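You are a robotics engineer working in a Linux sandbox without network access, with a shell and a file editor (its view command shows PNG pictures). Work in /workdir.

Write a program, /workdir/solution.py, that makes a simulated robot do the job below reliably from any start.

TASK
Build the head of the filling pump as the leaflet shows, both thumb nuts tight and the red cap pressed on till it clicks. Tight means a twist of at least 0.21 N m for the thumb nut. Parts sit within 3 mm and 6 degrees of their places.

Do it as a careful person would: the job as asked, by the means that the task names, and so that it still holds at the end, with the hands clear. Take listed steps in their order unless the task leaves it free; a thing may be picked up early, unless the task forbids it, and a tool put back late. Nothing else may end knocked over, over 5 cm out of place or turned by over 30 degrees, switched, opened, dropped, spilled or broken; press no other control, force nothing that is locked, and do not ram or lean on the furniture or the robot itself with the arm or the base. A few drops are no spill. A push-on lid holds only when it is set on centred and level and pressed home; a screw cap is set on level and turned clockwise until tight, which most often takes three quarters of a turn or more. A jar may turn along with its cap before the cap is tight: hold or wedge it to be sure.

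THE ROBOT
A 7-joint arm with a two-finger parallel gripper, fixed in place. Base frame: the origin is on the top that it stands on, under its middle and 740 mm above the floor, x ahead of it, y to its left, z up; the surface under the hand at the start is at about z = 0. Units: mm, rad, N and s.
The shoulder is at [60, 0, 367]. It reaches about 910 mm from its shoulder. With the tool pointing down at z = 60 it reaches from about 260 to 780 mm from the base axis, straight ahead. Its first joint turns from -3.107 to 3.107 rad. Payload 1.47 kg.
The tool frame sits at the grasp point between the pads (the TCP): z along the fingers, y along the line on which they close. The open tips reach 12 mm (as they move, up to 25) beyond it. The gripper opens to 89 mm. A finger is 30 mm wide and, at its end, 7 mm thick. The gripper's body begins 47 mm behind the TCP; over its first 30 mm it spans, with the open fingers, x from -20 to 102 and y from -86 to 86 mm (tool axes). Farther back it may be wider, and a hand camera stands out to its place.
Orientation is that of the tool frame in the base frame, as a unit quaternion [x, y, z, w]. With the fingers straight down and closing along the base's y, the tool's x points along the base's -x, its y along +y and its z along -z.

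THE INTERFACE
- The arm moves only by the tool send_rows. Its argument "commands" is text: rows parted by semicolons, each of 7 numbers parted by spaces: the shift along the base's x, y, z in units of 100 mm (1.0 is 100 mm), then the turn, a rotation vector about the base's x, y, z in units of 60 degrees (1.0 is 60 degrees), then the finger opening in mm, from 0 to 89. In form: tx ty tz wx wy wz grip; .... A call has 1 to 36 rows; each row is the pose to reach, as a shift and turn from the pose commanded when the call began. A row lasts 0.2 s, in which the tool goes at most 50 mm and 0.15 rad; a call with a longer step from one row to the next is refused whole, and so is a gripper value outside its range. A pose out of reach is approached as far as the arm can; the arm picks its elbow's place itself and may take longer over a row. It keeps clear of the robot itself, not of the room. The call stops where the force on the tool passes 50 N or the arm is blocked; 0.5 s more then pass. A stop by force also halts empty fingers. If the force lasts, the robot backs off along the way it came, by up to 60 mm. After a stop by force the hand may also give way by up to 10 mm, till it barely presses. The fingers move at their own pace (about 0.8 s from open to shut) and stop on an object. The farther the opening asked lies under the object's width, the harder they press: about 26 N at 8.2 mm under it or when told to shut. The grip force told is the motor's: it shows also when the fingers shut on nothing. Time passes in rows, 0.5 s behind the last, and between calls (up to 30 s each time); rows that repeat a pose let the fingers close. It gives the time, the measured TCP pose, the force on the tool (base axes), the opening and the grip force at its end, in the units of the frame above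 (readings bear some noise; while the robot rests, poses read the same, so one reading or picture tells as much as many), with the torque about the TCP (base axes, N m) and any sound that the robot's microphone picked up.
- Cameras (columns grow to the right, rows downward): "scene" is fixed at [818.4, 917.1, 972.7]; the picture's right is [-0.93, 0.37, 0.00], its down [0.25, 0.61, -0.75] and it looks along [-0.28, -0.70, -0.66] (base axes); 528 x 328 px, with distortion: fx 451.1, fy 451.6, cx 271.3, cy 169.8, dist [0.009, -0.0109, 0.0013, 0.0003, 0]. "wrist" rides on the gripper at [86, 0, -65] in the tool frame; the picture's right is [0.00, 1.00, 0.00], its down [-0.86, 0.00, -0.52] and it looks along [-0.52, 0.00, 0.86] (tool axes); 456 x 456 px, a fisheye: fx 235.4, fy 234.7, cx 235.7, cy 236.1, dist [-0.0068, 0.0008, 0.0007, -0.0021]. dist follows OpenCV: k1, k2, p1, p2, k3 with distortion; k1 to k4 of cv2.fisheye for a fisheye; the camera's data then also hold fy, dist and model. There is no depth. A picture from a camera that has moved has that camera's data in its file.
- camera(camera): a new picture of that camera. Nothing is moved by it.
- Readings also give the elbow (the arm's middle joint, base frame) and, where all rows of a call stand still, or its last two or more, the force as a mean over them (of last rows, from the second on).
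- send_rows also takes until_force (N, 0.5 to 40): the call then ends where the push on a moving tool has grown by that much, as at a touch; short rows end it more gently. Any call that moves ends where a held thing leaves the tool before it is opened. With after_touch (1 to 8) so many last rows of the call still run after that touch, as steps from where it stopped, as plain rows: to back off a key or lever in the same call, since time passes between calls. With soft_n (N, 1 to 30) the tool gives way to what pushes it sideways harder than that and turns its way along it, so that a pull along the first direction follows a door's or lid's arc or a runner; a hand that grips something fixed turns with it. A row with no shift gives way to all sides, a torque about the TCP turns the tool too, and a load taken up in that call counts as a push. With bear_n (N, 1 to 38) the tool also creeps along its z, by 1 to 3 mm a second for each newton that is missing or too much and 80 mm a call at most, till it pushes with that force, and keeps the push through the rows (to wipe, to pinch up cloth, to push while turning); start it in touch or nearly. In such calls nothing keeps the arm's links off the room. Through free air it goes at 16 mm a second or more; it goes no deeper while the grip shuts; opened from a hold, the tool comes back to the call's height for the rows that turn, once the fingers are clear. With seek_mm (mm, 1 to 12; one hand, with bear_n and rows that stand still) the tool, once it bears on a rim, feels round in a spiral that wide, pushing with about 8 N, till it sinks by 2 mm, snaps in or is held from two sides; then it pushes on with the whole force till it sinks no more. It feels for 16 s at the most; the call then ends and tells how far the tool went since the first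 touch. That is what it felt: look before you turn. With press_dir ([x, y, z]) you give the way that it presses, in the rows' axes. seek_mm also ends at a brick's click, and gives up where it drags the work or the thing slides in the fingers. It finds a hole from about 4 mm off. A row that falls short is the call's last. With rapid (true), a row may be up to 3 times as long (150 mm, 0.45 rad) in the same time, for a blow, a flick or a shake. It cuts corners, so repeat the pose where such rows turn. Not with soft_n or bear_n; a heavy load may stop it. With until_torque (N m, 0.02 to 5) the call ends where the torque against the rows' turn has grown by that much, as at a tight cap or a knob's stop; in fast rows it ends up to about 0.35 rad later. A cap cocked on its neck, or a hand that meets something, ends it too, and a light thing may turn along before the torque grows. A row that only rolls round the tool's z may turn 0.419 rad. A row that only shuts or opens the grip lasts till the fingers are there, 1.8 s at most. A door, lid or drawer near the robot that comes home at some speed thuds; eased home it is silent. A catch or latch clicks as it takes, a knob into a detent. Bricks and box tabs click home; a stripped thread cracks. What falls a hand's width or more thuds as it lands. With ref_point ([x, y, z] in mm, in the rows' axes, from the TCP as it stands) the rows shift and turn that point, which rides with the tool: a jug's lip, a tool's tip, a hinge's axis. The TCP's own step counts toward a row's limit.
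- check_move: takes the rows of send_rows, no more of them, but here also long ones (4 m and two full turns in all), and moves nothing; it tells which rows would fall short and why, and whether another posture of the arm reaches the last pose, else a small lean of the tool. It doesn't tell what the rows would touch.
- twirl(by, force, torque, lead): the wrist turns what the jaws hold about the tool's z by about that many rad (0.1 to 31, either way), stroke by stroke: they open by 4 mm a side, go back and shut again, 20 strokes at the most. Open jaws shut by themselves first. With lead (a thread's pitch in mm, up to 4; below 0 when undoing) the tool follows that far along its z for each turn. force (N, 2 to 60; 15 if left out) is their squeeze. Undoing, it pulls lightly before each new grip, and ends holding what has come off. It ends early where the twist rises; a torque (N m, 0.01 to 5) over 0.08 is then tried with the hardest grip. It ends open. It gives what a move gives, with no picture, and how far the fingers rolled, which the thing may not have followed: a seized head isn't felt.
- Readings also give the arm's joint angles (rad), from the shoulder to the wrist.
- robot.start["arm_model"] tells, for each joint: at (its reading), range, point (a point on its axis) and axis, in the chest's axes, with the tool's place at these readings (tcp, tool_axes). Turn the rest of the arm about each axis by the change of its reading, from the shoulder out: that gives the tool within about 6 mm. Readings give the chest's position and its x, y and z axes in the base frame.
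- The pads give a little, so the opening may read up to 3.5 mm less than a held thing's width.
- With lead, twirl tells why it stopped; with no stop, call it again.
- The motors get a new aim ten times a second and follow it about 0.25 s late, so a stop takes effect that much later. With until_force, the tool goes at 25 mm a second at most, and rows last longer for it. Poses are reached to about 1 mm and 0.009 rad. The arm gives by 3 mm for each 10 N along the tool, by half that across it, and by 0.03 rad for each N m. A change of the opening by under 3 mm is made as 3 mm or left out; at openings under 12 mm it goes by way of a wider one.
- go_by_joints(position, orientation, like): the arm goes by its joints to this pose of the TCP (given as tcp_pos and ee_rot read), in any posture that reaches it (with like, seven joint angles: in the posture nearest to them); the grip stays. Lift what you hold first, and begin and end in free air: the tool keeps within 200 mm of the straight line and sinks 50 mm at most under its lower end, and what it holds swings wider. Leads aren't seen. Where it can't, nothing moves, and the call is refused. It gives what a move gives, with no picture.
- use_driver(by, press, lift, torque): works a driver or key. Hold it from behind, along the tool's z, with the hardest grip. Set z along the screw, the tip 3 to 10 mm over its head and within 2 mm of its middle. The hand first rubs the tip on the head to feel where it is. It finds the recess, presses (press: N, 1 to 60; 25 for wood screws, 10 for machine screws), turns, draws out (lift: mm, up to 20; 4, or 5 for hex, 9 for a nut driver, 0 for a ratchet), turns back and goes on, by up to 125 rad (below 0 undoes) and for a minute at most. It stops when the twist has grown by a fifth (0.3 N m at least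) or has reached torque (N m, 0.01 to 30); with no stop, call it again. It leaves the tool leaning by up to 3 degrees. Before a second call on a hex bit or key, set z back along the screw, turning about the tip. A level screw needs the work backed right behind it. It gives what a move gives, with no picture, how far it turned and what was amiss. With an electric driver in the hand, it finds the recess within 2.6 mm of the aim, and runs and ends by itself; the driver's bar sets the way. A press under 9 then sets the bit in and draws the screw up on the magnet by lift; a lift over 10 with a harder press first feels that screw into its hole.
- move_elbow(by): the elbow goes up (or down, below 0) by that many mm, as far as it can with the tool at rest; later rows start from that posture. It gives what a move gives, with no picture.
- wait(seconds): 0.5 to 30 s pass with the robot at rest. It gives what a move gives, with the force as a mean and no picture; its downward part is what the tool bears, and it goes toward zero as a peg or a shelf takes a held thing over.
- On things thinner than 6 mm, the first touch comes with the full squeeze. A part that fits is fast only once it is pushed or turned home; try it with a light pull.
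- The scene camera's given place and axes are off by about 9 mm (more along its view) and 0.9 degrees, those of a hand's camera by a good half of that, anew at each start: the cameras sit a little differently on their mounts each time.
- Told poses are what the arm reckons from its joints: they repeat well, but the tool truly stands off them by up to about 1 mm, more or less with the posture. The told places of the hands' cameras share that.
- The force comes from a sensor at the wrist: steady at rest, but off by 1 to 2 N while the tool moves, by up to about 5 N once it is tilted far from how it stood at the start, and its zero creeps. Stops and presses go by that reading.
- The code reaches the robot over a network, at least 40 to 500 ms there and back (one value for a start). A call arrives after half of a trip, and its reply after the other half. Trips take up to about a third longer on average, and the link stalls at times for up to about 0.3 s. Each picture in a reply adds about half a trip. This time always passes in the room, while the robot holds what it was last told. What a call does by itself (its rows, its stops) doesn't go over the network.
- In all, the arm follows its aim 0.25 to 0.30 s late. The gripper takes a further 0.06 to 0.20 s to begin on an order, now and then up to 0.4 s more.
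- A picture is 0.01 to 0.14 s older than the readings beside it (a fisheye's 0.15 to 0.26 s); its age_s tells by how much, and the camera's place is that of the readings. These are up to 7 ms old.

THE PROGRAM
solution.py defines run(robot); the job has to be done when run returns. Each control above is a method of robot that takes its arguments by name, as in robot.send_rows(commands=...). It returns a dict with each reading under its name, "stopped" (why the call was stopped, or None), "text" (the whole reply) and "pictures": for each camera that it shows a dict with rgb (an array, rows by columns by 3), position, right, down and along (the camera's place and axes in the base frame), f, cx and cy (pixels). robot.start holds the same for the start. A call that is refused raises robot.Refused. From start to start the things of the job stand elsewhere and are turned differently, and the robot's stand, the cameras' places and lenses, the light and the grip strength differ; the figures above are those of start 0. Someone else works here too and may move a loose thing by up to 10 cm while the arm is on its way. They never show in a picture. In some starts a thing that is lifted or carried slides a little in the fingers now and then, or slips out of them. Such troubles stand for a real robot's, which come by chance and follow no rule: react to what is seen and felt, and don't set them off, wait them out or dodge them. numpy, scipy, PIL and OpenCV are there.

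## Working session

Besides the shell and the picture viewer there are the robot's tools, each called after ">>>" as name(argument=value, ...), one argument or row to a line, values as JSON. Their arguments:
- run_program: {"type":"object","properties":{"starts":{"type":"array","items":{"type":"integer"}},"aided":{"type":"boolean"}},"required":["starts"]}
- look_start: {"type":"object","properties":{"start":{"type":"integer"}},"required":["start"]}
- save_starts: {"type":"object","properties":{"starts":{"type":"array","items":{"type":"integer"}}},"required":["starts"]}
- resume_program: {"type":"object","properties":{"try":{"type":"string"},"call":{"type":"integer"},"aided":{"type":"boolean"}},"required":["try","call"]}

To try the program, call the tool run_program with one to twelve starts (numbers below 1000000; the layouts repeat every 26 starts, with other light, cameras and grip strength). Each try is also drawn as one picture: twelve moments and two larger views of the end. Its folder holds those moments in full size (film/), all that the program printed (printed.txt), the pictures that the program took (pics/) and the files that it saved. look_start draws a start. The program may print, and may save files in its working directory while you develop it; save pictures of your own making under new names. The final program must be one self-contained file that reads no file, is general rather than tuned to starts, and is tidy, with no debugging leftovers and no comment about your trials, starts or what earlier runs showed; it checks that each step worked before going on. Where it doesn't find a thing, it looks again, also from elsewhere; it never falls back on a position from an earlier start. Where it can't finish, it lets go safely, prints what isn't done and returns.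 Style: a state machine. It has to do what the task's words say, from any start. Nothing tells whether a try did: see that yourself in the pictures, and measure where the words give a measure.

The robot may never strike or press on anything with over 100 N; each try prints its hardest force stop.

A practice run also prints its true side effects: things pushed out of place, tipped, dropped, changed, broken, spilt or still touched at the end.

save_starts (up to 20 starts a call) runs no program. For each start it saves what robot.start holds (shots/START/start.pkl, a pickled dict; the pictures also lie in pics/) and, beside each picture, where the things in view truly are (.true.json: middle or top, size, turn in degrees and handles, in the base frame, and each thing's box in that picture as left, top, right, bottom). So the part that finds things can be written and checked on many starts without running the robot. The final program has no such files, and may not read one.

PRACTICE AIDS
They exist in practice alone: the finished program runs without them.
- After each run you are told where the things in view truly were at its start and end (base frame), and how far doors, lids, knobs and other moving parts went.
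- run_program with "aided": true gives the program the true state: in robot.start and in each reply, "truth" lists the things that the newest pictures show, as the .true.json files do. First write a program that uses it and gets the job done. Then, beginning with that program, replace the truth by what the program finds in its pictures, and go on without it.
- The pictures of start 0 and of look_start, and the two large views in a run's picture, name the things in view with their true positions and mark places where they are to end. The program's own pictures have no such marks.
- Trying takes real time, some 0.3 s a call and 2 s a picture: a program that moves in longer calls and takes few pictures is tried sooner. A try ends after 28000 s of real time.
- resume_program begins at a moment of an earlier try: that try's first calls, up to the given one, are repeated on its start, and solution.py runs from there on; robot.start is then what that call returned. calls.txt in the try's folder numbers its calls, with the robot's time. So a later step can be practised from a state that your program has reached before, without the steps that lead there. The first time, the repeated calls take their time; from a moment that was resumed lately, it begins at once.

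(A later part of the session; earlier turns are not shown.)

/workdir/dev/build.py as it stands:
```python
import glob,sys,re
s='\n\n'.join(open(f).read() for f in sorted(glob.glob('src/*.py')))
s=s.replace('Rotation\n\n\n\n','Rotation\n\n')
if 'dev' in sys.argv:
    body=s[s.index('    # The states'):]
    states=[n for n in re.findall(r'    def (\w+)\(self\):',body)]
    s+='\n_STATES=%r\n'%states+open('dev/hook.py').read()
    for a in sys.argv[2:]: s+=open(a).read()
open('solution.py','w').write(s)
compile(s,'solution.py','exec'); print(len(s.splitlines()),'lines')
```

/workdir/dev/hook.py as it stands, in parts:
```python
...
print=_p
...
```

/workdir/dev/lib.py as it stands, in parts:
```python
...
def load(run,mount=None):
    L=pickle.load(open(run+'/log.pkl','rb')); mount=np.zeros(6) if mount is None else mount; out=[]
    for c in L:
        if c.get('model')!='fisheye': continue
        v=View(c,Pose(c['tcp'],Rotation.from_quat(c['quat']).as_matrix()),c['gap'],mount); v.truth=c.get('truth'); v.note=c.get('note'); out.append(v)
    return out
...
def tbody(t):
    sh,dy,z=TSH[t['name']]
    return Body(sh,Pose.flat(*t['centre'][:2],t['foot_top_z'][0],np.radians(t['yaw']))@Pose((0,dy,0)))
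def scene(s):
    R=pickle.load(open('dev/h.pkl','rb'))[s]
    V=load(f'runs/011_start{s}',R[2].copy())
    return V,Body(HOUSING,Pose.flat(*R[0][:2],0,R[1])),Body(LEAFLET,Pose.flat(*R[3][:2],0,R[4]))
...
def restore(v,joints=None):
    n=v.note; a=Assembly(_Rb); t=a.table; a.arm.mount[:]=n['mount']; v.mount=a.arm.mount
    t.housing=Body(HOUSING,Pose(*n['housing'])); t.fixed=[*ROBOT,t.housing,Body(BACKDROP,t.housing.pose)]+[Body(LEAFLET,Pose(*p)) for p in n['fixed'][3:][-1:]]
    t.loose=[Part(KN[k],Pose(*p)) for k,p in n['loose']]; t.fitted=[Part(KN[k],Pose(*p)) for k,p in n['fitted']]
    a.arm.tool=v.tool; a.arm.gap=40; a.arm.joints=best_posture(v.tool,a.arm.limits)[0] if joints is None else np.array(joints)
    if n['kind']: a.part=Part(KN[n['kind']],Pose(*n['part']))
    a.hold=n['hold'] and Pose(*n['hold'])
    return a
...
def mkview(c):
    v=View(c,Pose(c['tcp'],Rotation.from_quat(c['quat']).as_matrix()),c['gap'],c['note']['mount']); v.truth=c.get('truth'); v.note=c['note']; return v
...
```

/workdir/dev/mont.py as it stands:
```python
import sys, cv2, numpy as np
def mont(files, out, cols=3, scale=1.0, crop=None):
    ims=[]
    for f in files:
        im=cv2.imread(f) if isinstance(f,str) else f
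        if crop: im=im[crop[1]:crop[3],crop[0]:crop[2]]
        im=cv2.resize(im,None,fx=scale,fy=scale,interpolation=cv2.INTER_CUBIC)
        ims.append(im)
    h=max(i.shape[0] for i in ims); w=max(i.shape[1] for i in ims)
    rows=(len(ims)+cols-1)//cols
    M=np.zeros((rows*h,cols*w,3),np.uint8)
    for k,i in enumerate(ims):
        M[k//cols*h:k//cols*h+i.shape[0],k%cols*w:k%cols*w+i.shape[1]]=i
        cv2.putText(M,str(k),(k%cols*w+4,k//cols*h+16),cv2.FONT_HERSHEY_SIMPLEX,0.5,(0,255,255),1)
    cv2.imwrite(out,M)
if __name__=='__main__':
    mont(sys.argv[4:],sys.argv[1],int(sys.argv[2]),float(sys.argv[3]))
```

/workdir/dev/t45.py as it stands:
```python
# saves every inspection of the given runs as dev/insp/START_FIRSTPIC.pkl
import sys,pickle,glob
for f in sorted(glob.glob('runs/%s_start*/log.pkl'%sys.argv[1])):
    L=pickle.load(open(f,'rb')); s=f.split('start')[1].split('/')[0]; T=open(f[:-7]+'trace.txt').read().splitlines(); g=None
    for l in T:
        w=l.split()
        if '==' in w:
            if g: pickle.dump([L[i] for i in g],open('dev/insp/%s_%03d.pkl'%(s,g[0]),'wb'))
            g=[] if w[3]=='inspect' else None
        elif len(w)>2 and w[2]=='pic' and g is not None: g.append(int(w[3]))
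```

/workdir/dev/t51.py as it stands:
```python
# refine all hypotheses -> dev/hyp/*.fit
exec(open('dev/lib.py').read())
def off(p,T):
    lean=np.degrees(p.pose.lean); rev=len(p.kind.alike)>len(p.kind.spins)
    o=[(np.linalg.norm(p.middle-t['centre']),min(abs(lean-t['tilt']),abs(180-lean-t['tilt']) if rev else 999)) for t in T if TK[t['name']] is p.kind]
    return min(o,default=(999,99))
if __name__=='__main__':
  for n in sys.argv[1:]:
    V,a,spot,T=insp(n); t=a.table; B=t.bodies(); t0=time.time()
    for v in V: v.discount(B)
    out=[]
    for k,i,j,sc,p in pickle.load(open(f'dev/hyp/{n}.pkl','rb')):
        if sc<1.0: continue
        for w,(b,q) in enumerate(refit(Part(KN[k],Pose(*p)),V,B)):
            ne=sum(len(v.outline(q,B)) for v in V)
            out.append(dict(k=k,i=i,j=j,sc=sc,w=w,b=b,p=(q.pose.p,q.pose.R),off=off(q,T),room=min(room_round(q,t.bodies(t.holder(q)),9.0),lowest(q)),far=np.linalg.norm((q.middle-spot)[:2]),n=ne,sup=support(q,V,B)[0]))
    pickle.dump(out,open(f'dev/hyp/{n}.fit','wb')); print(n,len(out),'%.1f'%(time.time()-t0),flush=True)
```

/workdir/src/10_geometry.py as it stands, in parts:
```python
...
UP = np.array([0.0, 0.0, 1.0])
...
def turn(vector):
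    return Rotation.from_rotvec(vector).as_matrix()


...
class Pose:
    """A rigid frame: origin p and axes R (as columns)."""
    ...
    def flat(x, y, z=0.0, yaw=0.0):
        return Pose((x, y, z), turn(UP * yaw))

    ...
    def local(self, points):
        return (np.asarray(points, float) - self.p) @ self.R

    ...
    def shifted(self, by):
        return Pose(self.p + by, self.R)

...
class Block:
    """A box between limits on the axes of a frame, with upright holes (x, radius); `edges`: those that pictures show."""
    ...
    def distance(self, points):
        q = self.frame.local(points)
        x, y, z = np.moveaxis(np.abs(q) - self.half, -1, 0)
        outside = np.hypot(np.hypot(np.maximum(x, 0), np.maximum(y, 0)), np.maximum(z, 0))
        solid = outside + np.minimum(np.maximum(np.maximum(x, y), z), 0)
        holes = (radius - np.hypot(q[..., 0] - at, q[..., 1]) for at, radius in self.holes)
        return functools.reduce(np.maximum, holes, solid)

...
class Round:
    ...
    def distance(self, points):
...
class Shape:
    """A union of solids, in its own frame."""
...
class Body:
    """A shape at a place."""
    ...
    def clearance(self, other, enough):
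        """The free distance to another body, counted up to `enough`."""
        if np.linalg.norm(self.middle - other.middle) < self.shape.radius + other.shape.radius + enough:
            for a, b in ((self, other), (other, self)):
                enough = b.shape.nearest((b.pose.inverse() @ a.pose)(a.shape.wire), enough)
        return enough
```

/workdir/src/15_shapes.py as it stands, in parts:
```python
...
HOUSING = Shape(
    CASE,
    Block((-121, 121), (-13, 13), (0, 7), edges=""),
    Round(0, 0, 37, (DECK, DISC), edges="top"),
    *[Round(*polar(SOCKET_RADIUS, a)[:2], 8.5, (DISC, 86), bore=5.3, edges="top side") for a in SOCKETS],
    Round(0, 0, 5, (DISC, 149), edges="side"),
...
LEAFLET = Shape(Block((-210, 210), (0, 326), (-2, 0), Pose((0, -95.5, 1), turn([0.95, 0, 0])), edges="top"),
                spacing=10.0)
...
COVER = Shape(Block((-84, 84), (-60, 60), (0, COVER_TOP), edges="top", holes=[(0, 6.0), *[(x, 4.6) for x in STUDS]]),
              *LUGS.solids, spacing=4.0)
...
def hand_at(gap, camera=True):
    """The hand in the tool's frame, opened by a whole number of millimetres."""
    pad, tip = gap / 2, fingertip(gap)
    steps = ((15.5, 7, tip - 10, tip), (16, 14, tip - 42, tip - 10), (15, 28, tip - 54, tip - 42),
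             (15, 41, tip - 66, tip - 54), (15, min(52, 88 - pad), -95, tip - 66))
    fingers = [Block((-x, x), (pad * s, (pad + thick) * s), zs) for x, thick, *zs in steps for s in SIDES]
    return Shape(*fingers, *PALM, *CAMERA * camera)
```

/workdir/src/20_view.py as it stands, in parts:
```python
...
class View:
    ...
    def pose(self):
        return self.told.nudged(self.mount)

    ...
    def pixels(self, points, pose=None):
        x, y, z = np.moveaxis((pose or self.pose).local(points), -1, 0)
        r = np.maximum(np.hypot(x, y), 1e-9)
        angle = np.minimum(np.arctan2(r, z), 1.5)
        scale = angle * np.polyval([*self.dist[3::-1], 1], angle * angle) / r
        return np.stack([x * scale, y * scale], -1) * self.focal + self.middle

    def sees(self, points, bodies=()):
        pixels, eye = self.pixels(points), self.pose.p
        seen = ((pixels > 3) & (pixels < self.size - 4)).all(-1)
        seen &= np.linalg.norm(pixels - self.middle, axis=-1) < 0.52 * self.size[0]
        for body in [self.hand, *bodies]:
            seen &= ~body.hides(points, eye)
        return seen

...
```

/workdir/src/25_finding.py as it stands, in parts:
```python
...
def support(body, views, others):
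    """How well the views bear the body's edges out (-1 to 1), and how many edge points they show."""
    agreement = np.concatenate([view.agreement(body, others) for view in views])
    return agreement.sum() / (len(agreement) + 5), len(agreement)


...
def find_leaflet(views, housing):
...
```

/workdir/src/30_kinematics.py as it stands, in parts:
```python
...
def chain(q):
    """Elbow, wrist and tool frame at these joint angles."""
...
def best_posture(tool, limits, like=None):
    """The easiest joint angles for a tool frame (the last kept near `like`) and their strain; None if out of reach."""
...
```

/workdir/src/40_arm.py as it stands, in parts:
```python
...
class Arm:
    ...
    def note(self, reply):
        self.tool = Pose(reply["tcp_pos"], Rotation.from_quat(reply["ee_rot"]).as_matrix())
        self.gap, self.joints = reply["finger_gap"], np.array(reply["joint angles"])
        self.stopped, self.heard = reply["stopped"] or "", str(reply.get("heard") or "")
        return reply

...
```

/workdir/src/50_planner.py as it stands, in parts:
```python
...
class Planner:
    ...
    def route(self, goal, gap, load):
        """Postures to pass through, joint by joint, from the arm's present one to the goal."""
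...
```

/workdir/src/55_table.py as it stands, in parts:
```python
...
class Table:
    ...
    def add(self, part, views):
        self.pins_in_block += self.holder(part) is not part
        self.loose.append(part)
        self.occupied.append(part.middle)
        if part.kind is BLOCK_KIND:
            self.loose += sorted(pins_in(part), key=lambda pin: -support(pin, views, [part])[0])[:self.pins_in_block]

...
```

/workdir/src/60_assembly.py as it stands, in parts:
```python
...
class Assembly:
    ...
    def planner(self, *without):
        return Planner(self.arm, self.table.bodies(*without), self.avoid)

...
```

```bash
cd /workdir && cat > dev/t108.py <<'EOF'
from lib import *
def check(run,a0,b0):
    L=pickle.load(open(f'runs/{run}/log.pkl','rb')); calls=open(f'runs/{run}/calls.txt').read().split('\n')
    t=[x for c in L[:a0+1] for x in c.get('truth') or [] if x['name']=='leaflet'][-1]
    leaf=tbody(t); print('==',run,t['centre'],t['yaw'])
    for i in range(a0,b0+1):
        v=mkview(L[i]); a=restore(v); q=a.arm.joints
        if q is None: print(i,'no posture'); continue
        e,w,tool=chain(q); pts=np.linspace(e,w,10)
        H=Body(hand_at(89),v.tool)
        loc=leaf.pose.local(H.pose(H.shape.wire))
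        under=((np.abs(loc[:,0])<215)&(np.abs(loc[:,1])<100)&(loc[:,2]<(loc[:,1]+96)*1.39)).sum()
        tr=[x['centre'] for x in L[i].get('truth') or [] if x['name']=='leaflet']
        print(i,L[i]['note']['call'],v.note['state'],v.tool.p.round(),'hand %.0f'%H.clearance(leaf,200.),'under',under,'arm %.0f'%(leaf.distance(pts).min()-50),'wrist',leaf.pose.local(w).round(),tr)
for a in sys.argv[1:]:
    r,x,y=a.split(':'); check(r,int(x),int(y))
EOF
OMP_NUM_THREADS=1 python dev/t108.py 020_start145:70:74 029_start171:190:194 020_start141:63:65 020_start146:82:84 029_start171:52:62
```

```text
== 020_start145 [651.0, -279.0, 133.0] -133.0
70 290 verify [ 403. -108.  205.] hand 200 under 0 arm 447 wrist [ 100. -394.  438.] [[651.0, -279.0, 133.0]]
71 293 approach [ 179. -125.  160.] hand 200 under 0 arm 513 wrist [ 177. -493.  413.] []
72 295 grasp [ 178. -126.   65.] hand 200 under 0 arm 436 wrist [ 194. -463.  323.] []
73 302 carry [ 188. -136.  160.] hand 200 under 0 arm 502 wrist [ 176. -480.  412.] []
74 308 inspect [ 371. -142.  319.] hand 200 under 0 arm 503 wrist [ 114. -371.  566.] [[664.0, -294.0, 133.0]]
== 029_start171 [685.0, -234.0, 133.0] -132.0
190 731 verify [ 403. -107.  204.] hand 200 under 0 arm 445 wrist [ 150. -392.  437.] [[685.0, -234.0, 133.0]]
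191 734 approach [ 178. -124.  160.] hand 200 under 0 arm 513 wrist [ 225. -493.  413.] []
192 736 grasp [ 178. -124.   66.] hand 200 under 0 arm 437 wrist [ 241. -463.  323.] []
193 743 carry [ 188. -136.  161.] hand 200 under 0 arm 502 wrist [ 224. -480.  413.] []
194 755 inspect [ 402. -122.  324.] hand 200 under 0 arm 493 wrist [ 137. -356.  571.] [[702.0, -250.0, 133.0]]
== 020_start141 [675.0, -222.0, 133.0] -137.0
63 294 grasp [ 347. -469.   33.] hand 109 under 0 arm 208 wrist [ 395. -118.  279.] [[675.0, -222.0, 133.0]]
64 299 carry [ 348. -468.  127.] hand 122 under 0 arm 247 wrist [ 393. -117.  374.] [[675.0, -222.0, 133.0]]
65 304 insert [469.  25. 196.] hand 200 under 0 arm 430 wrist [  41. -370.  443.] [[703.0, -191.0, 133.0]]
== 020_start146 [650.0, 135.0, 133.0] -93.0
82 362 grasp [280. -16.  63.] hand 200 under 0 arm 380 wrist [ 186. -397.  319.] [[650.0, 135.0, 133.0]]
83 367 carry [280. -16. 160.] hand 200 under 0 arm 451 wrist [ 158. -417.  412.] [[650.0, 135.0, 133.0]]
84 379 inspect [371. 148. 323.] hand 200 under 0 arm 486 wrist [  38. -347.  570.] [[691.0, 128.0, 133.0]]
== 029_start171 [651.0, -279.0, 133.0] -133.0
52 176 inspect [ 158. -353.   98.] hand 200 under 0 arm 332 wrist [ 444. -226.  336.] []
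53 180 inspect [638. 138. 194.] hand 200 under 0 arm 402 wrist [-234. -336.  441.] [[651.0, -279.0, 133.0]]
54 182 inspect [614. 133. 144.] hand 200 under 0 arm 411 wrist [-164. -411.  352.] [[651.0, -279.0, 133.0]]
55 184 inspect [648. 138. 112.] hand 141 under 0 arm 292 wrist [-249. -255.  363.] [[651.0, -279.0, 133.0]]
56 186 inspect [634. 175.  98.] hand 200 under 0 arm 445 wrist [-334. -459.  317.] [[651.0, -279.0, 133.0]]
57 191 inspect [ 283. -550.  193.] hand 188 under 0 arm 316 wrist [ 418. -152.  440.] []
58 193 inspect [ 292. -528.  144.] hand 156 under 0 arm 286 wrist [ 356. -208.  365.] [[651.0, -279.0, 133.0]]
59 195 inspect [ 279. -559.  112.] hand 200 under 0 arm 329 wrist [ 475. -178.  352.] []
60 197 inspect [ 284. -556.  104.] hand 110 under 0 arm 218 wrist [ 372. -110.  347.] []
61 200 inspect [  65. -673.  188.] hand 200 under 0 arm 463 wrist [ 577. -250.  403.] []
62 202 inspect [  18. -727.  149.] hand 200 under 0 arm 534 wrist [ 731. -266.  382.] []
```

```bash
cd /workdir && cat > dev/t109.py <<'EOF'
from lib import *
def check(run,i,j,dz=0):
    L=pickle.load(open(f'runs/{run}/log.pkl','rb'))
    t=[x for c in L[:i+1] for x in c.get('truth') or [] if x['name']=='leaflet'][-1]
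    leaf=tbody(t); v=mkview(L[i]); a=restore(v); w=mkview(L[j]); a.arm.gap=L[j]['gap']
    goal=best_posture(w.tool.shifted(dz*UP),a.arm.limits)[0]
    load=a.hold and Body(a.part.shape,a.hold)
    R=[a.arm.joints]+a.planner().route(goal,a.arm.gap,load)
    print('==',run,i,j,'calls',L[i]['note']['call'],L[j]['note']['call'],'stops',len(R)-1)
    for x,y in itertools.pairwise(R):
        rows=[]
        for q in np.linspace(x,y,30):
            e,wr,tool=chain(q); H=Body(hand_at(round(a.arm.gap)),tool)
            rows.append((min(H.clearance(leaf,200.),Body(load.shape,tool@load.pose).clearance(leaf,200.) if load else 200),leaf.distance(np.linspace(e,wr,10)).min()-50,tool.p.round()))
        print(x,'->',y,'hand',min(rows,key=lambda r:r[0])[::2],'arm %.0f'%min(r[1] for r in rows))
check('020_start141',64,65,16)
for i in range(60,73): 
    if i in (60,64,68): check('029_start171',i,i+1)
EOF
OMP_NUM_THREADS=1 python dev/t109.py; sed -n 298,304p runs/020_start141/calls.txt; sed -n 206,214p runs/029_start171/calls.txt; grep -E "^(29[5-9]|30[0-4]) " runs/020_start141/trace.txt | cut -c1-200
```

```text
== 020_start141 64 65 calls 299 304 stops 2
[-1.03  0.55  0.01  1.91 -0.01  0.69 -0.35] -> [-1.04  0.46  0.02  1.9  -0.01  0.79 -0.35] hand (np.float64(111.68120747436872), array([ 348., -468.,  127.])) arm 247
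[-1.04  0.46  0.02  1.9  -0.01  0.79 -0.35] -> [-0.05 -0.02  0.11  2.43  0.01  0.73 -2.31] hand (np.float64(19.552516029133855), array([ 464., -303.,  192.])) arm 242
== 029_start171 60 61 calls 197 200 stops 1
[-1.01  0.79 -0.09  1.57 -0.36  0.9  -1.1 ] -> [-1.5   0.66 -0.05  1.62 -0.1   0.58  0.37] hand (np.float64(110.29688663428905), array([ 284., -556.,  104.])) arm 218
== 029_start171 64 65 calls 207 213 stops 4
[-1.99  0.93  0.43  1.77  0.07 -0.14  2.54] -> [-1.95  0.62  0.4   1.83  0.3   0.08  2.46] hand (200.0, array([  37., -700.,  103.])) arm 443
[-1.95  0.62  0.4   1.83  0.3   0.08  2.46] -> [-0.87  0.33  0.27  2.13  0.2   0.27  1.64] hand (np.float64(27.477167905466374), array([ 499., -424.,  224.])) arm 264
[-0.87  0.33  0.27  2.13  0.2   0.27  1.64] -> [0.21 0.03 0.13 2.44 0.1  0.47 0.81] hand (np.float64(44.50326295829019), array([ 547., -333.,  222.])) arm 281
[0.21 0.03 0.13 2.44 0.1  0.47 0.81] -> [ 1.3  -0.26  0.    2.74  0.    0.66 -0.01] hand (200.0, array([492., 162., 213.])) arm 508
== 029_start171 68 69 calls 220 223 stops 1
[ 1.53  0.57 -0.05  2.01 -0.21  1.23 -0.21] -> [ 0.72  0.56 -0.01  1.67  0.    0.92 -0.08] hand (200.0, array([138., 352.,  98.])) arm 598
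298 567.1 s send_rows
299 567.3 s camera
300 569.0 s go_by_joints
301 571.8 s go_by_joints
302 573.9 s go_by_joints
303 575.5 s send_rows
304 575.7 s camera
206 436.0 s go_by_joints
207 436.1 s camera
208 442.1 s send_rows
209 444.1 s go_by_joints
210 446.9 s go_by_joints
211 448.9 s go_by_joints
212 451.8 s go_by_joints
213 451.9 s camera
214 454.2 s go_by_joints
298  567 == carry 9 tcp [348 -468 127]
299  567   pic 64
299  567    hold cover d [0.43 0.06 -0.41] [-0.0 -0.0 -0.0] s 0.82 ('true-est', '[-0.4 -0.4 0.4]', 'tilt', 0)
302  574 == insert 9 tcp [469 24 212]
304  576   pic 65
304  576    hold cover d [-0.76 -0.77 -0.32] [-0.0 -0.0 0.2] s 0.72 ('true-est', '[0.2 0.4 0.7]', 'tilt', 1)
```

```bash
cd /workdir && grep -n -B3 -A3 "posture off" dev/hook.py | cut -c1-220; for f in runs/02[0-9]_*/trace.txt runs/01[6-8]_*/trace.txt; do grep -B12 "posture off" $f | awk -v f=$f '/ q \[/{q=$0} /== carry/{c=$1} /posture off/{ if ($1==c+1 || $1==c+2) {sub(/.* q /,"",q); print f, $1-c, q, $0} }' | sed 's/runs.//; s/.trace.txt//; s/ *[0-9]* *[0-9]* *posture off//' ; done | head -20
```

```text
29-                    _p('  ',n,' '.join('%s=%s'%(x[:5],y) for x,y in opt.items()),_f(rep['tcp_pos']),'F',_f(rep['ft_force']),'T',_f(rep['torque'],3),'gap',rep['finger_gap'],rep['finger_force'],(rep['stopped'] or '')[:6
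30-                if n=='go_by_joints':
31-                    d=np.abs(np.array(rep['joint angles'])-k['like']).max()
32:                    if d>0.15 and abs(k['like'][1])>0.15: _p('   posture off',_f(k['like'],2),_f(rep['joint angles'],2))
33-            return rep
34-        return call
35-def _wrap(name):
029_start165 1 [0.73 0.82 -0.13 1.56 -0.63 1.33 1.71] [0.17 0.32 -0.01 2.03 -0.28 1.60 -0.23] [0.27 0.28 -0.03 2.11 -0.29 1.07 0.52]
029_start169 2 [0.51 0.21 -0.09 2.47 -0.32 0.52 -1.13] [0.24 0.77 -0.06 1.63 -0.63 1.99 2.68] [0.28 0.40 -0.07 2.11 -0.48 1.21 1.21]
016_start97 2 [-0.65 -0.45 0.77 3.09 0.71 0.48 -0.31] [0.10 -0.21 0.05 2.64 0.02 0.71 2.49] [-0.30 -0.27 0.25 3.02 0.18 0.40 0.14]
017_start109 2 [0.31 0.13 -0.01 2.58 0.00 0.43 -0.76] [-0.08 -0.21 -0.07 2.64 -0.02 0.71 -2.49] [0.23 0.10 0.01 2.58 0.01 0.46 -0.96]
018_start120 1 [0.83 0.65 -0.00 1.68 0.00 0.82 -0.16] [0.57 -0.40 -0.06 2.75 -0.03 0.79 -2.61] [0.63 -0.32 -0.10 2.67 -0.05 0.79 -2.41]
018_start120 1 [0.78 0.56 0.00 1.82 -0.00 0.76 -0.20] [0.35 -0.30 0.04 2.67 0.02 0.77 1.42] [0.74 0.45 -0.01 1.94 0.00 0.75 0.02]
018_start123 2 [0.63 -0.04 0.10 2.71 0.01 0.47 -0.09] [0.10 -0.23 0.06 2.61 0.02 0.77 2.49] [0.49 -0.07 0.03 2.56 -0.00 0.65 0.85]
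```

```bash
cd /workdir && python dev/build.py >/dev/null && cat >> solution.py <<'EOF'

def run(robot):
    def leaf():
        r=robot.camera(camera='scene'); w=robot.camera(camera='wrist')
        return [(x['centre'],x['yaw']) for x in r['truth']+w['truth'] if x['name']=='leaflet'][:1]
    q0=np.array(robot.start['joint angles']); q1=np.array([-0.05,-0.02,0.11,2.43,0.01,0.73,-2.31])
    print(q0.round(2),leaf())
    for f in (0.3,0.36,0.42,0.48,0.54,0.6,0.66,1.0):
        q=q0+(q1-q0)*f; T=chain(q)[2]
        r=robot.go_by_joints(position=T.p.tolist(),like=q.tolist(),orientation=Rotation.from_matrix(T.R).as_quat().tolist())
        print(f,np.round(r['tcp_pos']),np.round(r['ft_force']),r['stopped'],leaf())
EOF
```

```text
(no output)
```

>>> resume_program(
  try="020_start141",
  call=300,
  aided=true,
)

```text
start 141: the program ran to its end; ended at 586 s after 26 calls; force stops 0; side effects: pump cover is still touched; picture: runs/030_start141/film.png
truly, at the start (base frame, mm): roller pin middle [694.0, 12.0, 26.0], turned -146.0 degrees; pump roller middle [727.0, 95.0, 11.0], turned -67.0 degrees; roller pin middle [661.0, -11.0, 26.0], turned -146.0 degrees; pump roller middle [692.0, 409.0, 11.0], turned 143.0 degrees; roller pin middle [627.0, -33.0, 26.0], turned -146.0 degrees; pump roller middle [435.0, 165.0, 11.0], turned 48.0 degrees; rotor star middle [635.0, 287.0, 9.0], turned 96.0 degrees; curved track middle [265.0, 25.0, 29.0], turned -111.0 degrees; tube guide middle [642.0, 147.0, 21.0], turned 83.0 degrees; pump cover middle [316.0, -443.0, 10.0], turned -128.0 degrees; thumb nut middle [410.0, -109.0, 8.0], turned -37.0 degrees; thumb nut middle [258.0, -191.0, 8.0], turned -139.0 degrees; shaft cap middle [137.0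, -252.0, 10.0], turned 102.0 degrees; leaflet middle [675.0, -222.0, 133.0], turned -137.0 degrees
truly, at the end (base frame, mm): pump roller middle [524.0, 4.0, 97.0], turned -51.0 degrees; roller pin middle [480.0, 15.0, 97.0], turned -15.0 degrees; pump roller middle [492.0, -29.0, 97.0], turned 8.0 degrees; pump roller middle [481.0, 15.0, 97.0], turned -178.0 degrees; rotor star middle [506.0, -2.0, 117.0], turned 105.0 degrees; curved track middle [515.0, -20.0, 99.0], turned -136.0 degrees; tube guide middle [453.0, 41.0, 91.0], turned 45.0 degrees; pump cover middle [498.0, -5.0, 188.0], turned 45.0 degrees; thumb nut middle [410.0, -109.0, 8.0], turned -37.0 degrees; thumb nut middle [258.0, -191.0, 8.0], turned -139.0 degrees; shaft cap middle [137.0, -252.0, 10.0], turned 102.0 degrees; pin block middle [659.0, -11.0, 8.0], turned -146.0 degrees; leaflet middle [684.0, -216.0, 133.0], turned -137.0 degrees
[-1.03  0.46  0.    1.9  -0.    0.78 -0.36] [([675.0, -222.0, 133.0], -137.0)]
0.3 [ 452. -327.  189.] [ 0. -0. -1.] None [([675.0, -222.0, 133.0], -137.0)]
0.36 [ 466. -296.  192.] [ 1.  0. -1.] None [([675.0, -222.0, 133.0], -137.0)]
0.42 [ 477. -264.  195.] [ 0.  0. -2.] None [([684.0, -216.0, 133.0], -137.0)]
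0.48 [ 486. -233.  197.] [ 0.  0. -2.] None [([684.0, -216.0, 133.0], -137.0)]
0.54 [ 492. -201.  200.] [ 1.  0. -2.] None [([684.0, -216.0, 133.0], -137.0)]
0.6 [ 497. -170.  202.] [ 0.  0. -2.] None [([684.0, -216.0, 133.0], -137.0)]
0.66 [ 498. -137.  204.] [ 0. -0. -2.] None [([684.0, -216.0, 133.0], -137.0)]
1.0 [468.  25. 211.] [ 0.  0. -1.] None [([684.0, -216.0, 133.0], -137.0)]
```

```bash
cd /workdir && ls runs/030_start141/pics | head -12 | tr '\n' ' '; python - <<'EOF'
import cv2,glob,numpy as np
S=sorted(glob.glob('/workdir/runs/030_start141/pics/*scene.png')); W=sorted(glob.glob('/workdir/runs/030_start141/pics/*wrist.png'))
print(len(S),len(W))
a=[cv2.resize(cv2.imread(f),None,fx=1.4,fy=1.4,interpolation=cv2.INTER_CUBIC) for f in S[-7:-5]]
cv2.imwrite('/workdir/v/a.png',np.hstack(a))
EOF
cat > dev/t110.py <<'EOF'
from lib import *
leaf=Body(LEAFLET,Pose.flat(675,-222,0,np.radians(-137)))
q0=np.array([-1.03,0.46,0.,1.9,-0.,0.78,-0.36]); q1=np.array([-0.05,-0.02,0.11,2.43,0.01,0.73,-2.31])
L=pickle.load(open(f'runs/020_start141/log.pkl','rb')); a=restore(mkview(L[64]))
for f in (0.3,0.36,0.39,0.42,0.48):
    T=chain(q0+(q1-q0)*f)[2]
    for name,b in (('hand',Body(hand_at(12),T)),('cover',Body(COVER,T@a.hold))):
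        w=b.pose(b.shape.wire); d=leaf.distance(w); i=d.argmin()
        print(f,name,round(d[i],1),'leaf frame',leaf.pose.local(w[i]).round(),'tool frame',T.local(w[i]).round())
EOF
OMP_NUM_THREADS=1 python dev/t110.py
```

```text
342_scene.json 342_scene.png 343_wrist.json 343_wrist.png 345_scene.json 345_scene.png 346_wrist.json 346_wrist.png 348_scene.json 348_scene.png 349_wrist.json 349_wrist.png 9 9
0.3 hand 67.3 leaf frame [230. -56. 167.] tool frame [16. 13. 22.]
0.3 cover 47.2 leaf frame [249. -16. 157.] tool frame [18. 57. 32.]
0.36 hand 77.4 leaf frame [197. -71. 168.] tool frame [13. 13. 25.]
0.36 cover 18.9 leaf frame [218.  -3. 160.] tool frame [15. 85. 32.]
0.39 hand 84.9 leaf frame [180. -80. 169.] tool frame [13. 13. 25.]
0.39 cover 23.4 leaf frame [195.  -9. 162.] tool frame [15. 85. 32.]
0.42 hand 92.8 leaf frame [164. -88. 171.] tool frame [13. 13. 25.]
0.42 cover 30.5 leaf frame [172. -17. 163.] tool frame [15. 85. 32.]
0.48 hand 109.2 leaf frame [ 159. -107.  173.] tool frame [-13.  13.  25.]
0.48 cover 44.8 leaf frame [213. -33. 165.] tool frame [-70.  85.  32.]
```

View /workdir/v/a.png

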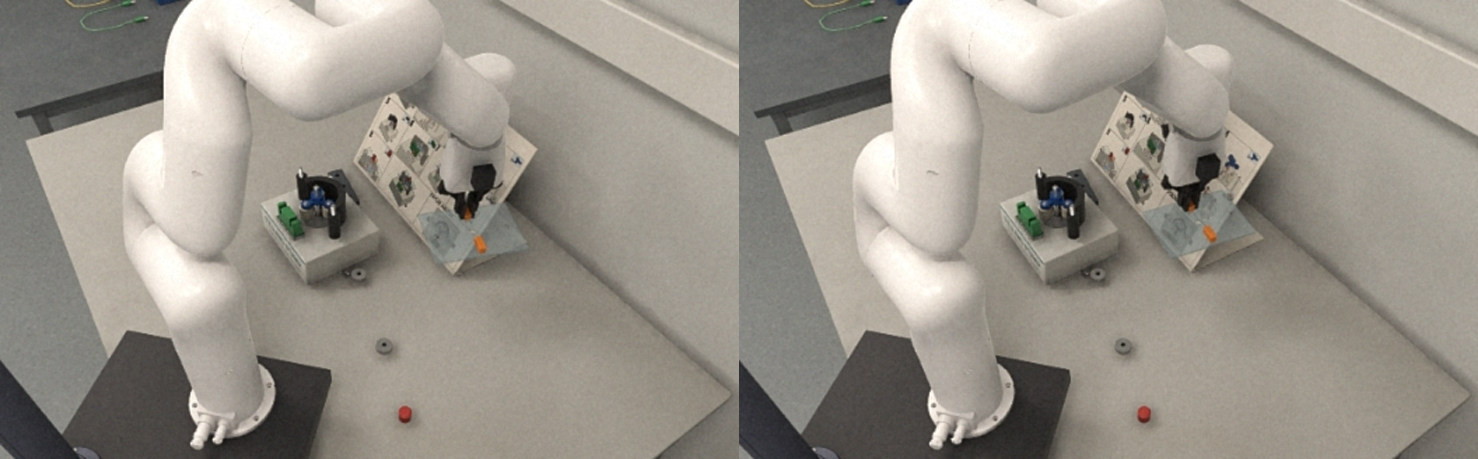

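```bash
cd /workdir && cat > dev/t111.py <<'EOF'
from lib import *
L=pickle.load(open(f'runs/027_start154/log.pkl','rb'))
t=[x for c in L for x in c.get('truth') or [] if x['name']=='leaflet'][0]; leaf=tbody(t); print(t)
best=[]
for i,c in enumerate(L):
    if c.get('model')!='fisheye' or not c['note']['housing']: continue
    v=mkview(c); e=leaf.pose.local(v.pose.p); pts=leaf.pose(np.array([(np.sign(e[0])*210,y,z) for y,z in ((-95,0),(95,0),(95,265))]))
    if abs(e[0])>260 and v.sees(pts).all(): best.append((abs(e[1])/abs(e[0])+abs(e[0])/2000,i,e.round()))
best.sort(key=lambda b:b[0]); print(best[:3])
ims=[]
for _,i,_ in best[:3:2]+best[1:2]:
    v=mkview(L[i]); im=cv2.resize(v.rgb[...,::-1].astype(np.uint8),None,fx=1.1,fy=1.1,interpolation=cv2.INTER_CUBIC)
    for p in v.pixels(leaf.pose(leaf.shape.wire))*1.1: cv2.circle(im,(int(p[0]),int(p[1])),0,(0,0,255),-1)
    ims.append(im)
cv2.imwrite('v/a.png',np.hstack(ims))
EOF
OMP_NUM_THREADS=1 python dev/t111.py
```

```text
{'name': 'leaflet', 'centre': [647.0, 11.0, 133.0], 'size': [420.0, 193.0, 265.0], 'yaw': -92.0, 'tilt': 0, 'foot_top_z': [0.0, 265.0]}
[(np.float64(1.0739677315950527), 177, array([-627., -477.,   94.]))]
```

View /workdir/v/a.png

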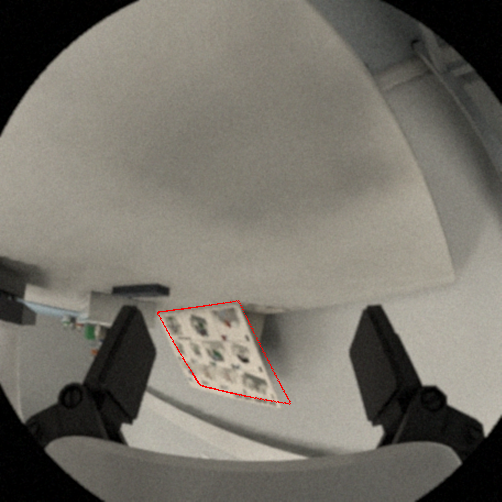

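```bash
cd /workdir && cat > dev/t112.py <<'EOF'
from lib import *
data=[]
for run in ('027_start154','027_start155','029_start166','029_start168','029_start175','027_start162'):
    L=pickle.load(open(f'runs/{run}/log.pkl','rb'))
    t=[x for c in L for x in c.get('truth') or [] if x['name']=='leaflet'][0]; leaf=tbody(t)
    m=[c['note'] for c in L if c['note']['loose']][0]; H=Body(HOUSING,Pose(*m['housing'])); n=0
    for c in L[::2]:
        if c.get('model')!='fisheye' or not any(x['name']=='leaflet' for x in c.get('truth') or []): continue
        v=mkview(c); v.mount=m['mount']
        if v.sees(leaf.pose(np.array([(0,60,260.)])))[0] and n<8: data.append((v,leaf.pose,H)); n+=1
print(len(data))
def score(y0,z0,y1,z1):
    ln=np.hypot(y1-y0,z1-z0); sh=Shape(Block((-210,210),(0,ln),(-2,0),Pose((0,y0,z0),turn([np.arctan2(z1-z0,y1-y0),0,0])),edges="top"),spacing=10.0)
    return np.mean([support(Body(sh,p),[v],[H])[0] for v,p,H in data])
print('now',score(-95.5,1,94,266))
for z1 in (255,260,265,270):
    print(z1,[(y1,round(float(score(-95.5,1,y1,z1)),2)) for y1 in range(35,100,5)])
EOF
OMP_NUM_THREADS=1 timeout 550 python dev/t112.py
```

```text
19
now 0.3414521124047026
255 [(35, 0.42), (40, 0.41), (45, 0.46), (50, 0.44), (55, 0.43), (60, 0.4), (65, 0.35), (70, 0.35), (75, 0.34), (80, 0.33), (85, 0.32), (90, 0.32), (95, 0.31)]
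260 [(35, 0.42), (40, 0.43), (45, 0.46), (50, 0.47), (55, 0.44), (60, 0.42), (65, 0.37), (70, 0.35), (75, 0.35), (80, 0.34), (85, 0.34), (90, 0.33), (95, 0.32)]
265 [(35, 0.42), (40, 0.43), (45, 0.44), (50, 0.5), (55, 0.51), (60, 0.47), (65, 0.41), (70, 0.36), (75, 0.36), (80, 0.36), (85, 0.35), (90, 0.34), (95, 0.34)]
270 [(35, 0.42), (40, 0.42), (45, 0.41), (50, 0.43), (55, 0.49), (60, 0.47), (65, 0.46), (70, 0.4), (75, 0.35), (80, 0.36), (85, 0.36), (90, 0.36), (95, 0.35)]
```

```bash
cd /workdir && sed -i '/^print(.now/,$d' dev/t112.py && cat >> dev/t112.py <<'EOF'
f=lambda x:-score(x[0],x[1],x[2],x[3])
r=optimize.minimize(f,[-95.5,1,54,265],method='Nelder-Mead',options=dict(initial_simplex=np.array([-95.5,1,54,265])+np.vstack([np.zeros(4),3*np.eye(4)]),maxfev=120,xatol=0.3))
y0,z0,y1,z1=r.x; print(r.x,-r.fun,np.hypot(y1-y0,z1-z0),np.arctan2(z1-z0,y1-y0))
EOF
OMP_NUM_THREADS=1 timeout 550 python dev/t112.py; grep -n "LEAFLET" src/*.py | cut -c1-160
```

```text
19
[-95.61   3.68  55.18 266.31] 0.5403245942005032 302.83889889449387 1.0495935315123268
src/15_shapes.py:25:LEAFLET = Shape(Block((-210, 210), (0, 326), (-2, 0), Pose((0, -95.5, 1), turn([0.95, 0, 0])), edges="top"),
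src/25_finding.py:67:    found = chart.matches(LEAFLET, Pose.flat(0, 0, 0, housing.pose.yaw - 0.4), 0.8, wanted, 4)
src/25_finding.py:68:    bodies = [Body(LEAFLET, fit_on_level(LEAFLET, pose, views, [housing])) for _, pose in found]
src/25_finding.py:128:    busy = [body for body in bodies if body.shape in (LEAFLET, BACKDROP, STAND, COLUMN)]
```

```bash
cd /workdir && python - <<'EOF'
p='src/15_shapes.py'; s=open(p).read()
s=s.replace('''LEAFLET = Shape(Block((-210, 210), (0, 326), (-2, 0), Pose((0, -95.5, 1), turn([0.95, 0, 0])), edges="top"),
                spacing=10.0)''','''LEAFLET = Shape(Block((-210, 210), (0, 303), (-3, 0), Pose((0, -95.5, 3.5), turn([1.05, 0, 0])), edges="top"),
                Block((-210, 210), (-95.5, 96.5), (0, 3), edges="top"), spacing=10.0)''')
open(p,'w').write(s)
EOF
cat > dev/t113.py <<'EOF'
from lib import *
seen=set()
for f in sorted(glob.glob('runs/02[079]_*/log.pkl')):
    s=int(f.split('start')[1].split('/')[0])
    if s%26 in seen: continue
    L=pickle.load(open(f,'rb'))
    tr=[x for c in L for x in c.get('truth') or [] if x['name']=='leaflet']
    n=[c['note'] for c in L if c['note']['loose']][0]
    V=[mkview(c) for c in L if c['note']['state'] in('survey','measure',None,'')and c.get('model')=='fisheye']
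    for v in V: v.mount=n['mount']
    b=find_leaflet(V,Body(HOUSING,Pose(*n['housing']))); seen.add(s%26); t=tr[0]
    print(s,len(V),b.pose.local(np.array([*t['centre'][:2],0.]))[:2].round(0),round((np.degrees(b.pose.yaw)-t['yaw']+180)%360-180,1),round(support(b,V,[])[0],2),end=' | ')
EOF
OMP_NUM_THREADS=1 timeout 550 python dev/t113.py; echo; python dev/t45.py 029 | tail -3 | cut -c1-300; ls dev/insp | grep -E "^(168|175|169|165)_" | tr '\n' ' '; grep -E "DROP|Setback|spot|CRASH|REFUSED|add " runs/029_start169/trace.txt | cut -c1-150 | sed -n 12,36p
```

```text
140 9 [-2. -0.] -0.6 0.86 | 141 9 [ 1. -1.] -0.4 0.82 | 142 9 [-0.  0.] -0.2 0.89 | 143 9 [-0.  0.] 0.5 0.86 | 144 9 [-1.  2.] -0.0 0.86 | 145 9 [-1.  0.] -0.2 0.83 | 146 9 [-0.  1.] 0.2 0.84 | 147 9 [1. 1.] 0.2 0.74 | 148 9 [-1. -1.] -0.5 0.91 | 149 9 [2. 2.] 0.4 0.89 | 150 9 [0. 1.] -0.0 0.89 | 151 9 [0. 1.] -0.2 0.83 | 152 9 [-0.  1.] 0.1 0.8 | 153 9 [0. 1.] 0.4 0.85 | 154 9 [ 0. -0.] 0.4 0.81 | 155 9 [-0. -0.] 0.2 0.83 | 156 9 [-1. -0.] 0.1 0.85 | 157 9 [-1. -2.] -0.7 0.82 | 158 9 [ 0. -0.] -0.1 0.79 | 159 9 [-1. -2.] -0.3 0.85 | 160 9 [-1.  1.] 0.1 0.83 | 161 9 [-3.  0.] -0.5 0.84 | 162 9 [1. 0.] 0.5 0.86 | 163 9 [-2. -0.] 0.3 0.76 | 164 9 [-0.  1.] 0.1 0.84 | 165 9 [3. 0.] -0.0 0.88 | 
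165_012.pkl 165_018.pkl 165_028.pkl 165_032.pkl 165_036.pkl 165_040.pkl 165_043.pkl 165_047.pkl 165_049.pkl 165_053.pkl 165_057.pkl 165_060.pkl 165_064.pkl 165_068.pkl 165_072.pkl 165_079.pkl 165_083.pkl 165_087.pkl 165_091.pkl 165_095.pkl 165_099.pkl 165_105.pkl 165_111.pkl 165_115.pkl 165_124.pkl 165_150.pkl 165_162.pkl 165_184.pkl 165_198.pkl 165_202.pkl 165_209.pkl 165_216.pkl 168_009.pkl 168_015.pkl 168_019.pkl 168_028.pkl 168_037.pkl 168_043.pkl 168_047.pkl 168_067.pkl 168_071.pkl 168_082.pkl 168_089.pkl 168_106.pkl 168_110.pkl 168_114.pkl 168_118.pkl 168_122.pkl 168_124.pkl 168_126.pkl 168_130.pkl 168_134.pkl 168_138.pkl 168_142.pkl 168_146.pkl 168_150.pkl 168_154.pkl 168_158.pkl 168_162.pkl 168_166.pkl 168_168.pkl 168_170.pkl 168_174.pkl 168_178.pkl 168_182.pkl 168_186.pkl 168_190.pkl 169_009.pkl 169_015.pkl 169_027.pkl 169_031.pkl 169_035.pkl 169_039.pkl 169_043.pkl 169_044.pkl 169_048.pkl 169_052.pkl 169_053.pkl 169_057.pkl 169_061.pkl 169_065.pkl 169_069.pkl 169_073.pkl 169_077.pkl 169_081.pkl 169_085.pkl 169_091.pkl 169_097.pkl 169_103.pkl 169_109.pkl 169_113.pkl 169_117.pkl 169_121.pkl 175_046.pkl 175_050.pkl 175_054.pkl 175_058.pkl 175_062.pkl 175_066.pkl 175_070.pkl 175_072.pkl 175_076.pkl 175_080.pkl 175_084.pkl 175_086.pkl 175_090.pkl 175_094.pkl 175_098.pkl 175_102.pkl 175_106.pkl 175_110.pkl 175_114.pkl 175_116.pkl 175_120.pkl 175_124.pkl 175_128.pkl 175_130.pkl  30   77    add thumb nut [521 -482 8] zaxis [0.0 0.0 1.0] b 0.39
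 42  107    DROP roller pin grasp [312 159 71]
 49  118 Setback: the roller pin slipped out
 59  131    spot [312 159 27] sight r pin 0.62 [309 120 26] l0 off (41, 0) | r pin 0.39 [313 160 26] l0 off (1, 0) | r pin 0.23 [313 160 26] l0 off (1
 59  131    add roller pin [313 160 26] zaxis [0.0 0.0 1.0] b 0.15
138  275    DROP roller pin insert [320 -77 114]
144  285 Setback: the roller pin slipped out
154  298    spot [319 -77 97] sight r pin 0.32 [300 -82 87] l67 off (0, 2) | r pin 0.22 [296 -80 81] l90 off (8, 21) | r pin -0.01 [318 -77 97] l0 off
163  317    spot [359 -139 70] sight r pin 0.24 [292 -98 117] l28 off (35, 41) | r pin 0.21 [306 -84 91] l64 off (7, 5) | r pin 0.15 [307 -84 91] l90 
174  339    spot [359 139 0] sight r pin 0.06 [304 161 33] l29 off (249, 40) | r pin -0.01 [294 3 12] l90 off (113, 21) | r pin -0.01 [308 5 16] l90 o
186  362    spot [148 -318 0] sight r pin 0.00 [154 -420 22] l0 off (374, 69) | r pin -0.01 [316 -331 22] l0 off (257, 69)
191  374    spot [643 -141 0] sight r pin 0.00 [535 -47 22] l0 off (246, 69) | r pin -0.00 [540 -187 22] l0 off (270, 69) | r pin -0.01 [540 26 10] l7
206  402    spot [514 -392 0] sight r pin 0.11 [678 -384 17] l57 off (489, 12) | r pin 0.10 [669 -398 1] l90 off (493, 21) | r pin 0.04 [651 -399 5] l
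224  439    spot [643 141 0] sight r pin 0.29 [656 28 5] l90 off (381, 21) | r pin 0.27 [549 24 5] l90 off (283, 21) | r pin 0.20 [540 18 5] l90 off (
229  451    spot [656 28 5] sight r pin 0.28 [663 26 16] l0 off (385, 69) | r pin 0.23 [624 28 22] l0 off (348, 69) | r pin 0.21 [629 26 22] l0 off (3
240  468    spot [549 24 5] sight r pin 0.07 [524 7 20] l34 off (250, 35) | r pin 0.04 [524 7 22] l0 off (249, 69) | r pin 0.04 [527 6 19] l90 off (25
251  490    spot [148 318 0] sight 
263  518    spot [284 -556 0] sight r pin 0.26 [316 -795 5] l90 off (717, 21) | r pin 0.01 [285 -796 -1] l90 off (720, 21)
272  540    spot [316 -795 5] sight r pin -0.06 [370 -824 22] l0 off (748, 69)
272  540 Setback: the roller pin is nowhere to be seen
283  561    spot [319 -77 97] sight r pin 0.31 [300 -82 88] l66 off (1, 3) | r pin 0.01 [318 -77 97] l0 off (21, 69) | r pin -0.16 [318 -77 97] l0 off
283  561    add roller pin [300 -82 88] zaxis [0.9 0.1 0.4] b 0.20
283  561 Setback: no way to take the roller pin
292  591    spot [300 -82 88] sight r pin 0.49 [300 -82 88] l66 off (1, 3) | r pin 0.37 [295 -85 81] l90 off (8, 21) | r pin 0.35 [301 -83 81] l90 off
292  591    add roller pin [295 -85 81] zaxis [1.0 -0.1 0.0] b 0.25
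```

```bash
cd /workdir && awk '$1>=292' runs/029_start169/trace.txt | grep -vE "  pic |== choose|== inspect|cpu" | cut -c1-170 | head -40; cat dev/t66.py | head -20; cat dev/t58.py; cat dev/sets.sh
```

```text
292  591    spot [300 -82 88] sight r pin 0.49 [300 -82 88] l66 off (1, 3) | r pin 0.37 [295 -85 81] l90 off (8, 21) | r pin 0.35 [301 -83 81] l90 off (6, 21)
292  591    truth ('r pin', (300.0, -82.0, 87.0), 111)
292  591    add roller pin [295 -85 81] zaxis [1.0 -0.1 0.0] b 0.25
292  591 Setback: no way to take the roller pin
302  618    spot [295 -85 81] sight r pin 0.48 [300 -82 87] l66 off (1, 3) | r pin 0.33 [292 -82 87] l90 off (8, 21) | r pin 0.07 [318 -77 97] l0 off (21, 69)
302  618    truth ('r pin', (300.0, -82.0, 87.0), 111)
302  618    add roller pin [300 -82 87] zaxis [0.9 0.0 0.4] b 0.32
302  618 Setback: no way to take the roller pin
311  647    spot [300 -82 87] sight r pin 0.51 [300 -82 88] l66 off (1, 3) | r pin 0.38 [293 -84 81] l90 off (9, 21) | r pin 0.02 [318 -77 97] l0 off (21, 69)
311  647    truth ('r pin', (300.0, -82.0, 87.0), 111)
322  670    spot [359 -139 70] sight r pin 0.37 [300 -82 87] l65 off (1, 4) | r pin 0.29 [301 -78 81] l90 off (7, 21) | r pin 0.19 [294 -94 109] l27 off (26, 42)
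322  670    truth ('r pin', (300.0, -82.0, 87.0), 111)
322  670    add roller pin [301 -78 81] zaxis [1.0 0.3 0.0] b 0.20
322  670 == approach 2 tcp [359 -138 174]
322  670    roller pin [300.8 -78.3 80.8] cost 5.33 tilt 0 tips [11.5 2.0 22.0] w 44 ways 1 1 q [-0.23 -0.60 -0.06 2.98 -0.05 0.76 -2.07]
326  687    follow roller pin True [301 -80 81] [-0.0 -1.6 -0.0] s 0.26
327  692 == grasp 2 tcp [297 -69 102]
328  692    follow roller pin True [302 -80 81] [1.3 0.2 -0.0] s 0.18
333  701 Setback: the fingers missed the roller pin
342  713    spot [302 -80 81] sight r pin 0.44 [311 -89 89] l73 off (1, 1) | r pin 0.36 [312 -89 89] l90 off (2, 16) | r pin 0.28 [311 -88 91] l77 off (3, 3)
342  713    truth ('r pin', (311.0, -89.0, 88.0), 106)
342  713    add roller pin [311 -89 89] zaxis [0.8 -0.6 0.3] b 0.29
342  713 == approach 2 tcp [293 -45 178]
342  713    roller pin [311.3 -89.3 89.4] cost 4.68 tilt 60 tips [-0.0 10.6 32.1] w 10 ways 2 1 q [-0.34 0.60 0.02 1.75 -0.00 1.84 -2.20]
346  726    follow roller pin True [312 -89 89] [1.1 -0.2 0.0] s 0.50
348  733 == grasp 2 tcp [344 -94 112]
349  733    follow roller pin True [313 -89 89] [0.8 0.6 0.0] s 0.56
353  738    send_rows  [344.2 -94.1 152.2] F [-0.3 0.2 0.0] T [-0.020 -0.040 0.000] gap 0.0 22.7 stopped in row 5: the held thing left the tool; the commande   
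353  738 == carry 2 tcp [344 -94 152]
353  738 == lose 2 tcp [344 -94 152]
355  741 Setback: the roller pin slipped out
365  757    spot [313 -90 129] sight r pin 0.40 [315 -90 87] l75 off (1, 0) | r pin 0.34 [316 -90 91] l90 off (6, 15) | r pin 0.33 [315 -89 91] l78 off (5, 3)
365  757    truth ('r pin', (314.0, -90.0, 86.0), 75)
365  757    add roller pin [315 -90 87] zaxis [-0.9 0.4 0.3] b 0.26
365  757 == approach 2 tcp [303 -54 227]
365  757    roller pin [314.6 -90.2 87.1] cost 4.73 tilt 18 tips [0.0 2.0 22.0] w 44 ways 1 1 q [-0.25 -0.22 0.00 2.63 -0.14 1.02 -1.32]
368  772    follow roller pin True [315 -89 87] [0.4 0.9 0.0] s 0.47
369  777 == grasp 2 tcp [321 -88 107]
370  777    follow roller pin True [315 -90 87] [0.4 -1.1 -0.0] s 0.59
374  784 == carry 2 tcp [322 -90 202]
# crops of inspections around the true part
exec(open('dev/lib.py').read())
rows=[]
for n in sys.argv[3:]:
    V,a,spot,T=insp(n); x=min([x for x in T if x['name']==sys.argv[1]],key=lambda x:np.linalg.norm(x['centre']-spot)); print(n,x)
    rows.append(np.hstack([crop(v,x['centre'],[],int(sys.argv[2]),240) for v in V]+[np.zeros((240,240,3),np.uint8)]*(4-len(V))))
cv2.imwrite('v/a.png',np.vstack(rows))
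# whole finder on saved inspections; saves the table state with the found part for planner tests
exec(open('dev/t51.py').read().split("if __name__")[0])
for n in sys.argv[1:]:
    V,a,spot,T=insp(n); t=a.table; t0=time.time()
    near=[np.array(x['centre'],float) for x in T if np.linalg.norm((x['centre']-spot)[:2])<220]
    if near: spot=min(near,key=lambda c:np.linalg.norm(c-spot))+(5,5,0)
    S=t.sight_around(V,spot); new=t.take_stock(S,V,[spot]); best={id(p):max(c for c,q in S if q is p) for _,p in S}
    print(n,'%.0fs'%(time.time()-t0),*['ADD %s %.2f d%.0f/%.0f'%(p.kind.name[-5:],best.get(id(p),0),*off(p,T)) for p in new],'|',*['%s %.2f %s'%(k.name[-5:],c,s.round()) for c,k,s in t.hints[:3]],flush=True)
    pickle.dump([(p.kind.name,p.pose.p,p.pose.R) for p in new],open(f'dev/hyp/{n}.add','wb'))
PINS="104_020 105_011 106_017 107_014 107_022 108_026 108_043 111_024 111_034 112_024 113_033 114_020 115_025 106_027 109_030 112_032 110_014 115_014"
REST="105_052 108_053 111_054 112_081 112_099 113_075 112_109 109_110 114_106 105_117 115_111 105_090 106_056 106_103 106_114 107_071 109_074 110_067 110_098 111_098"
export OMP_NUM_THREADS=1
```

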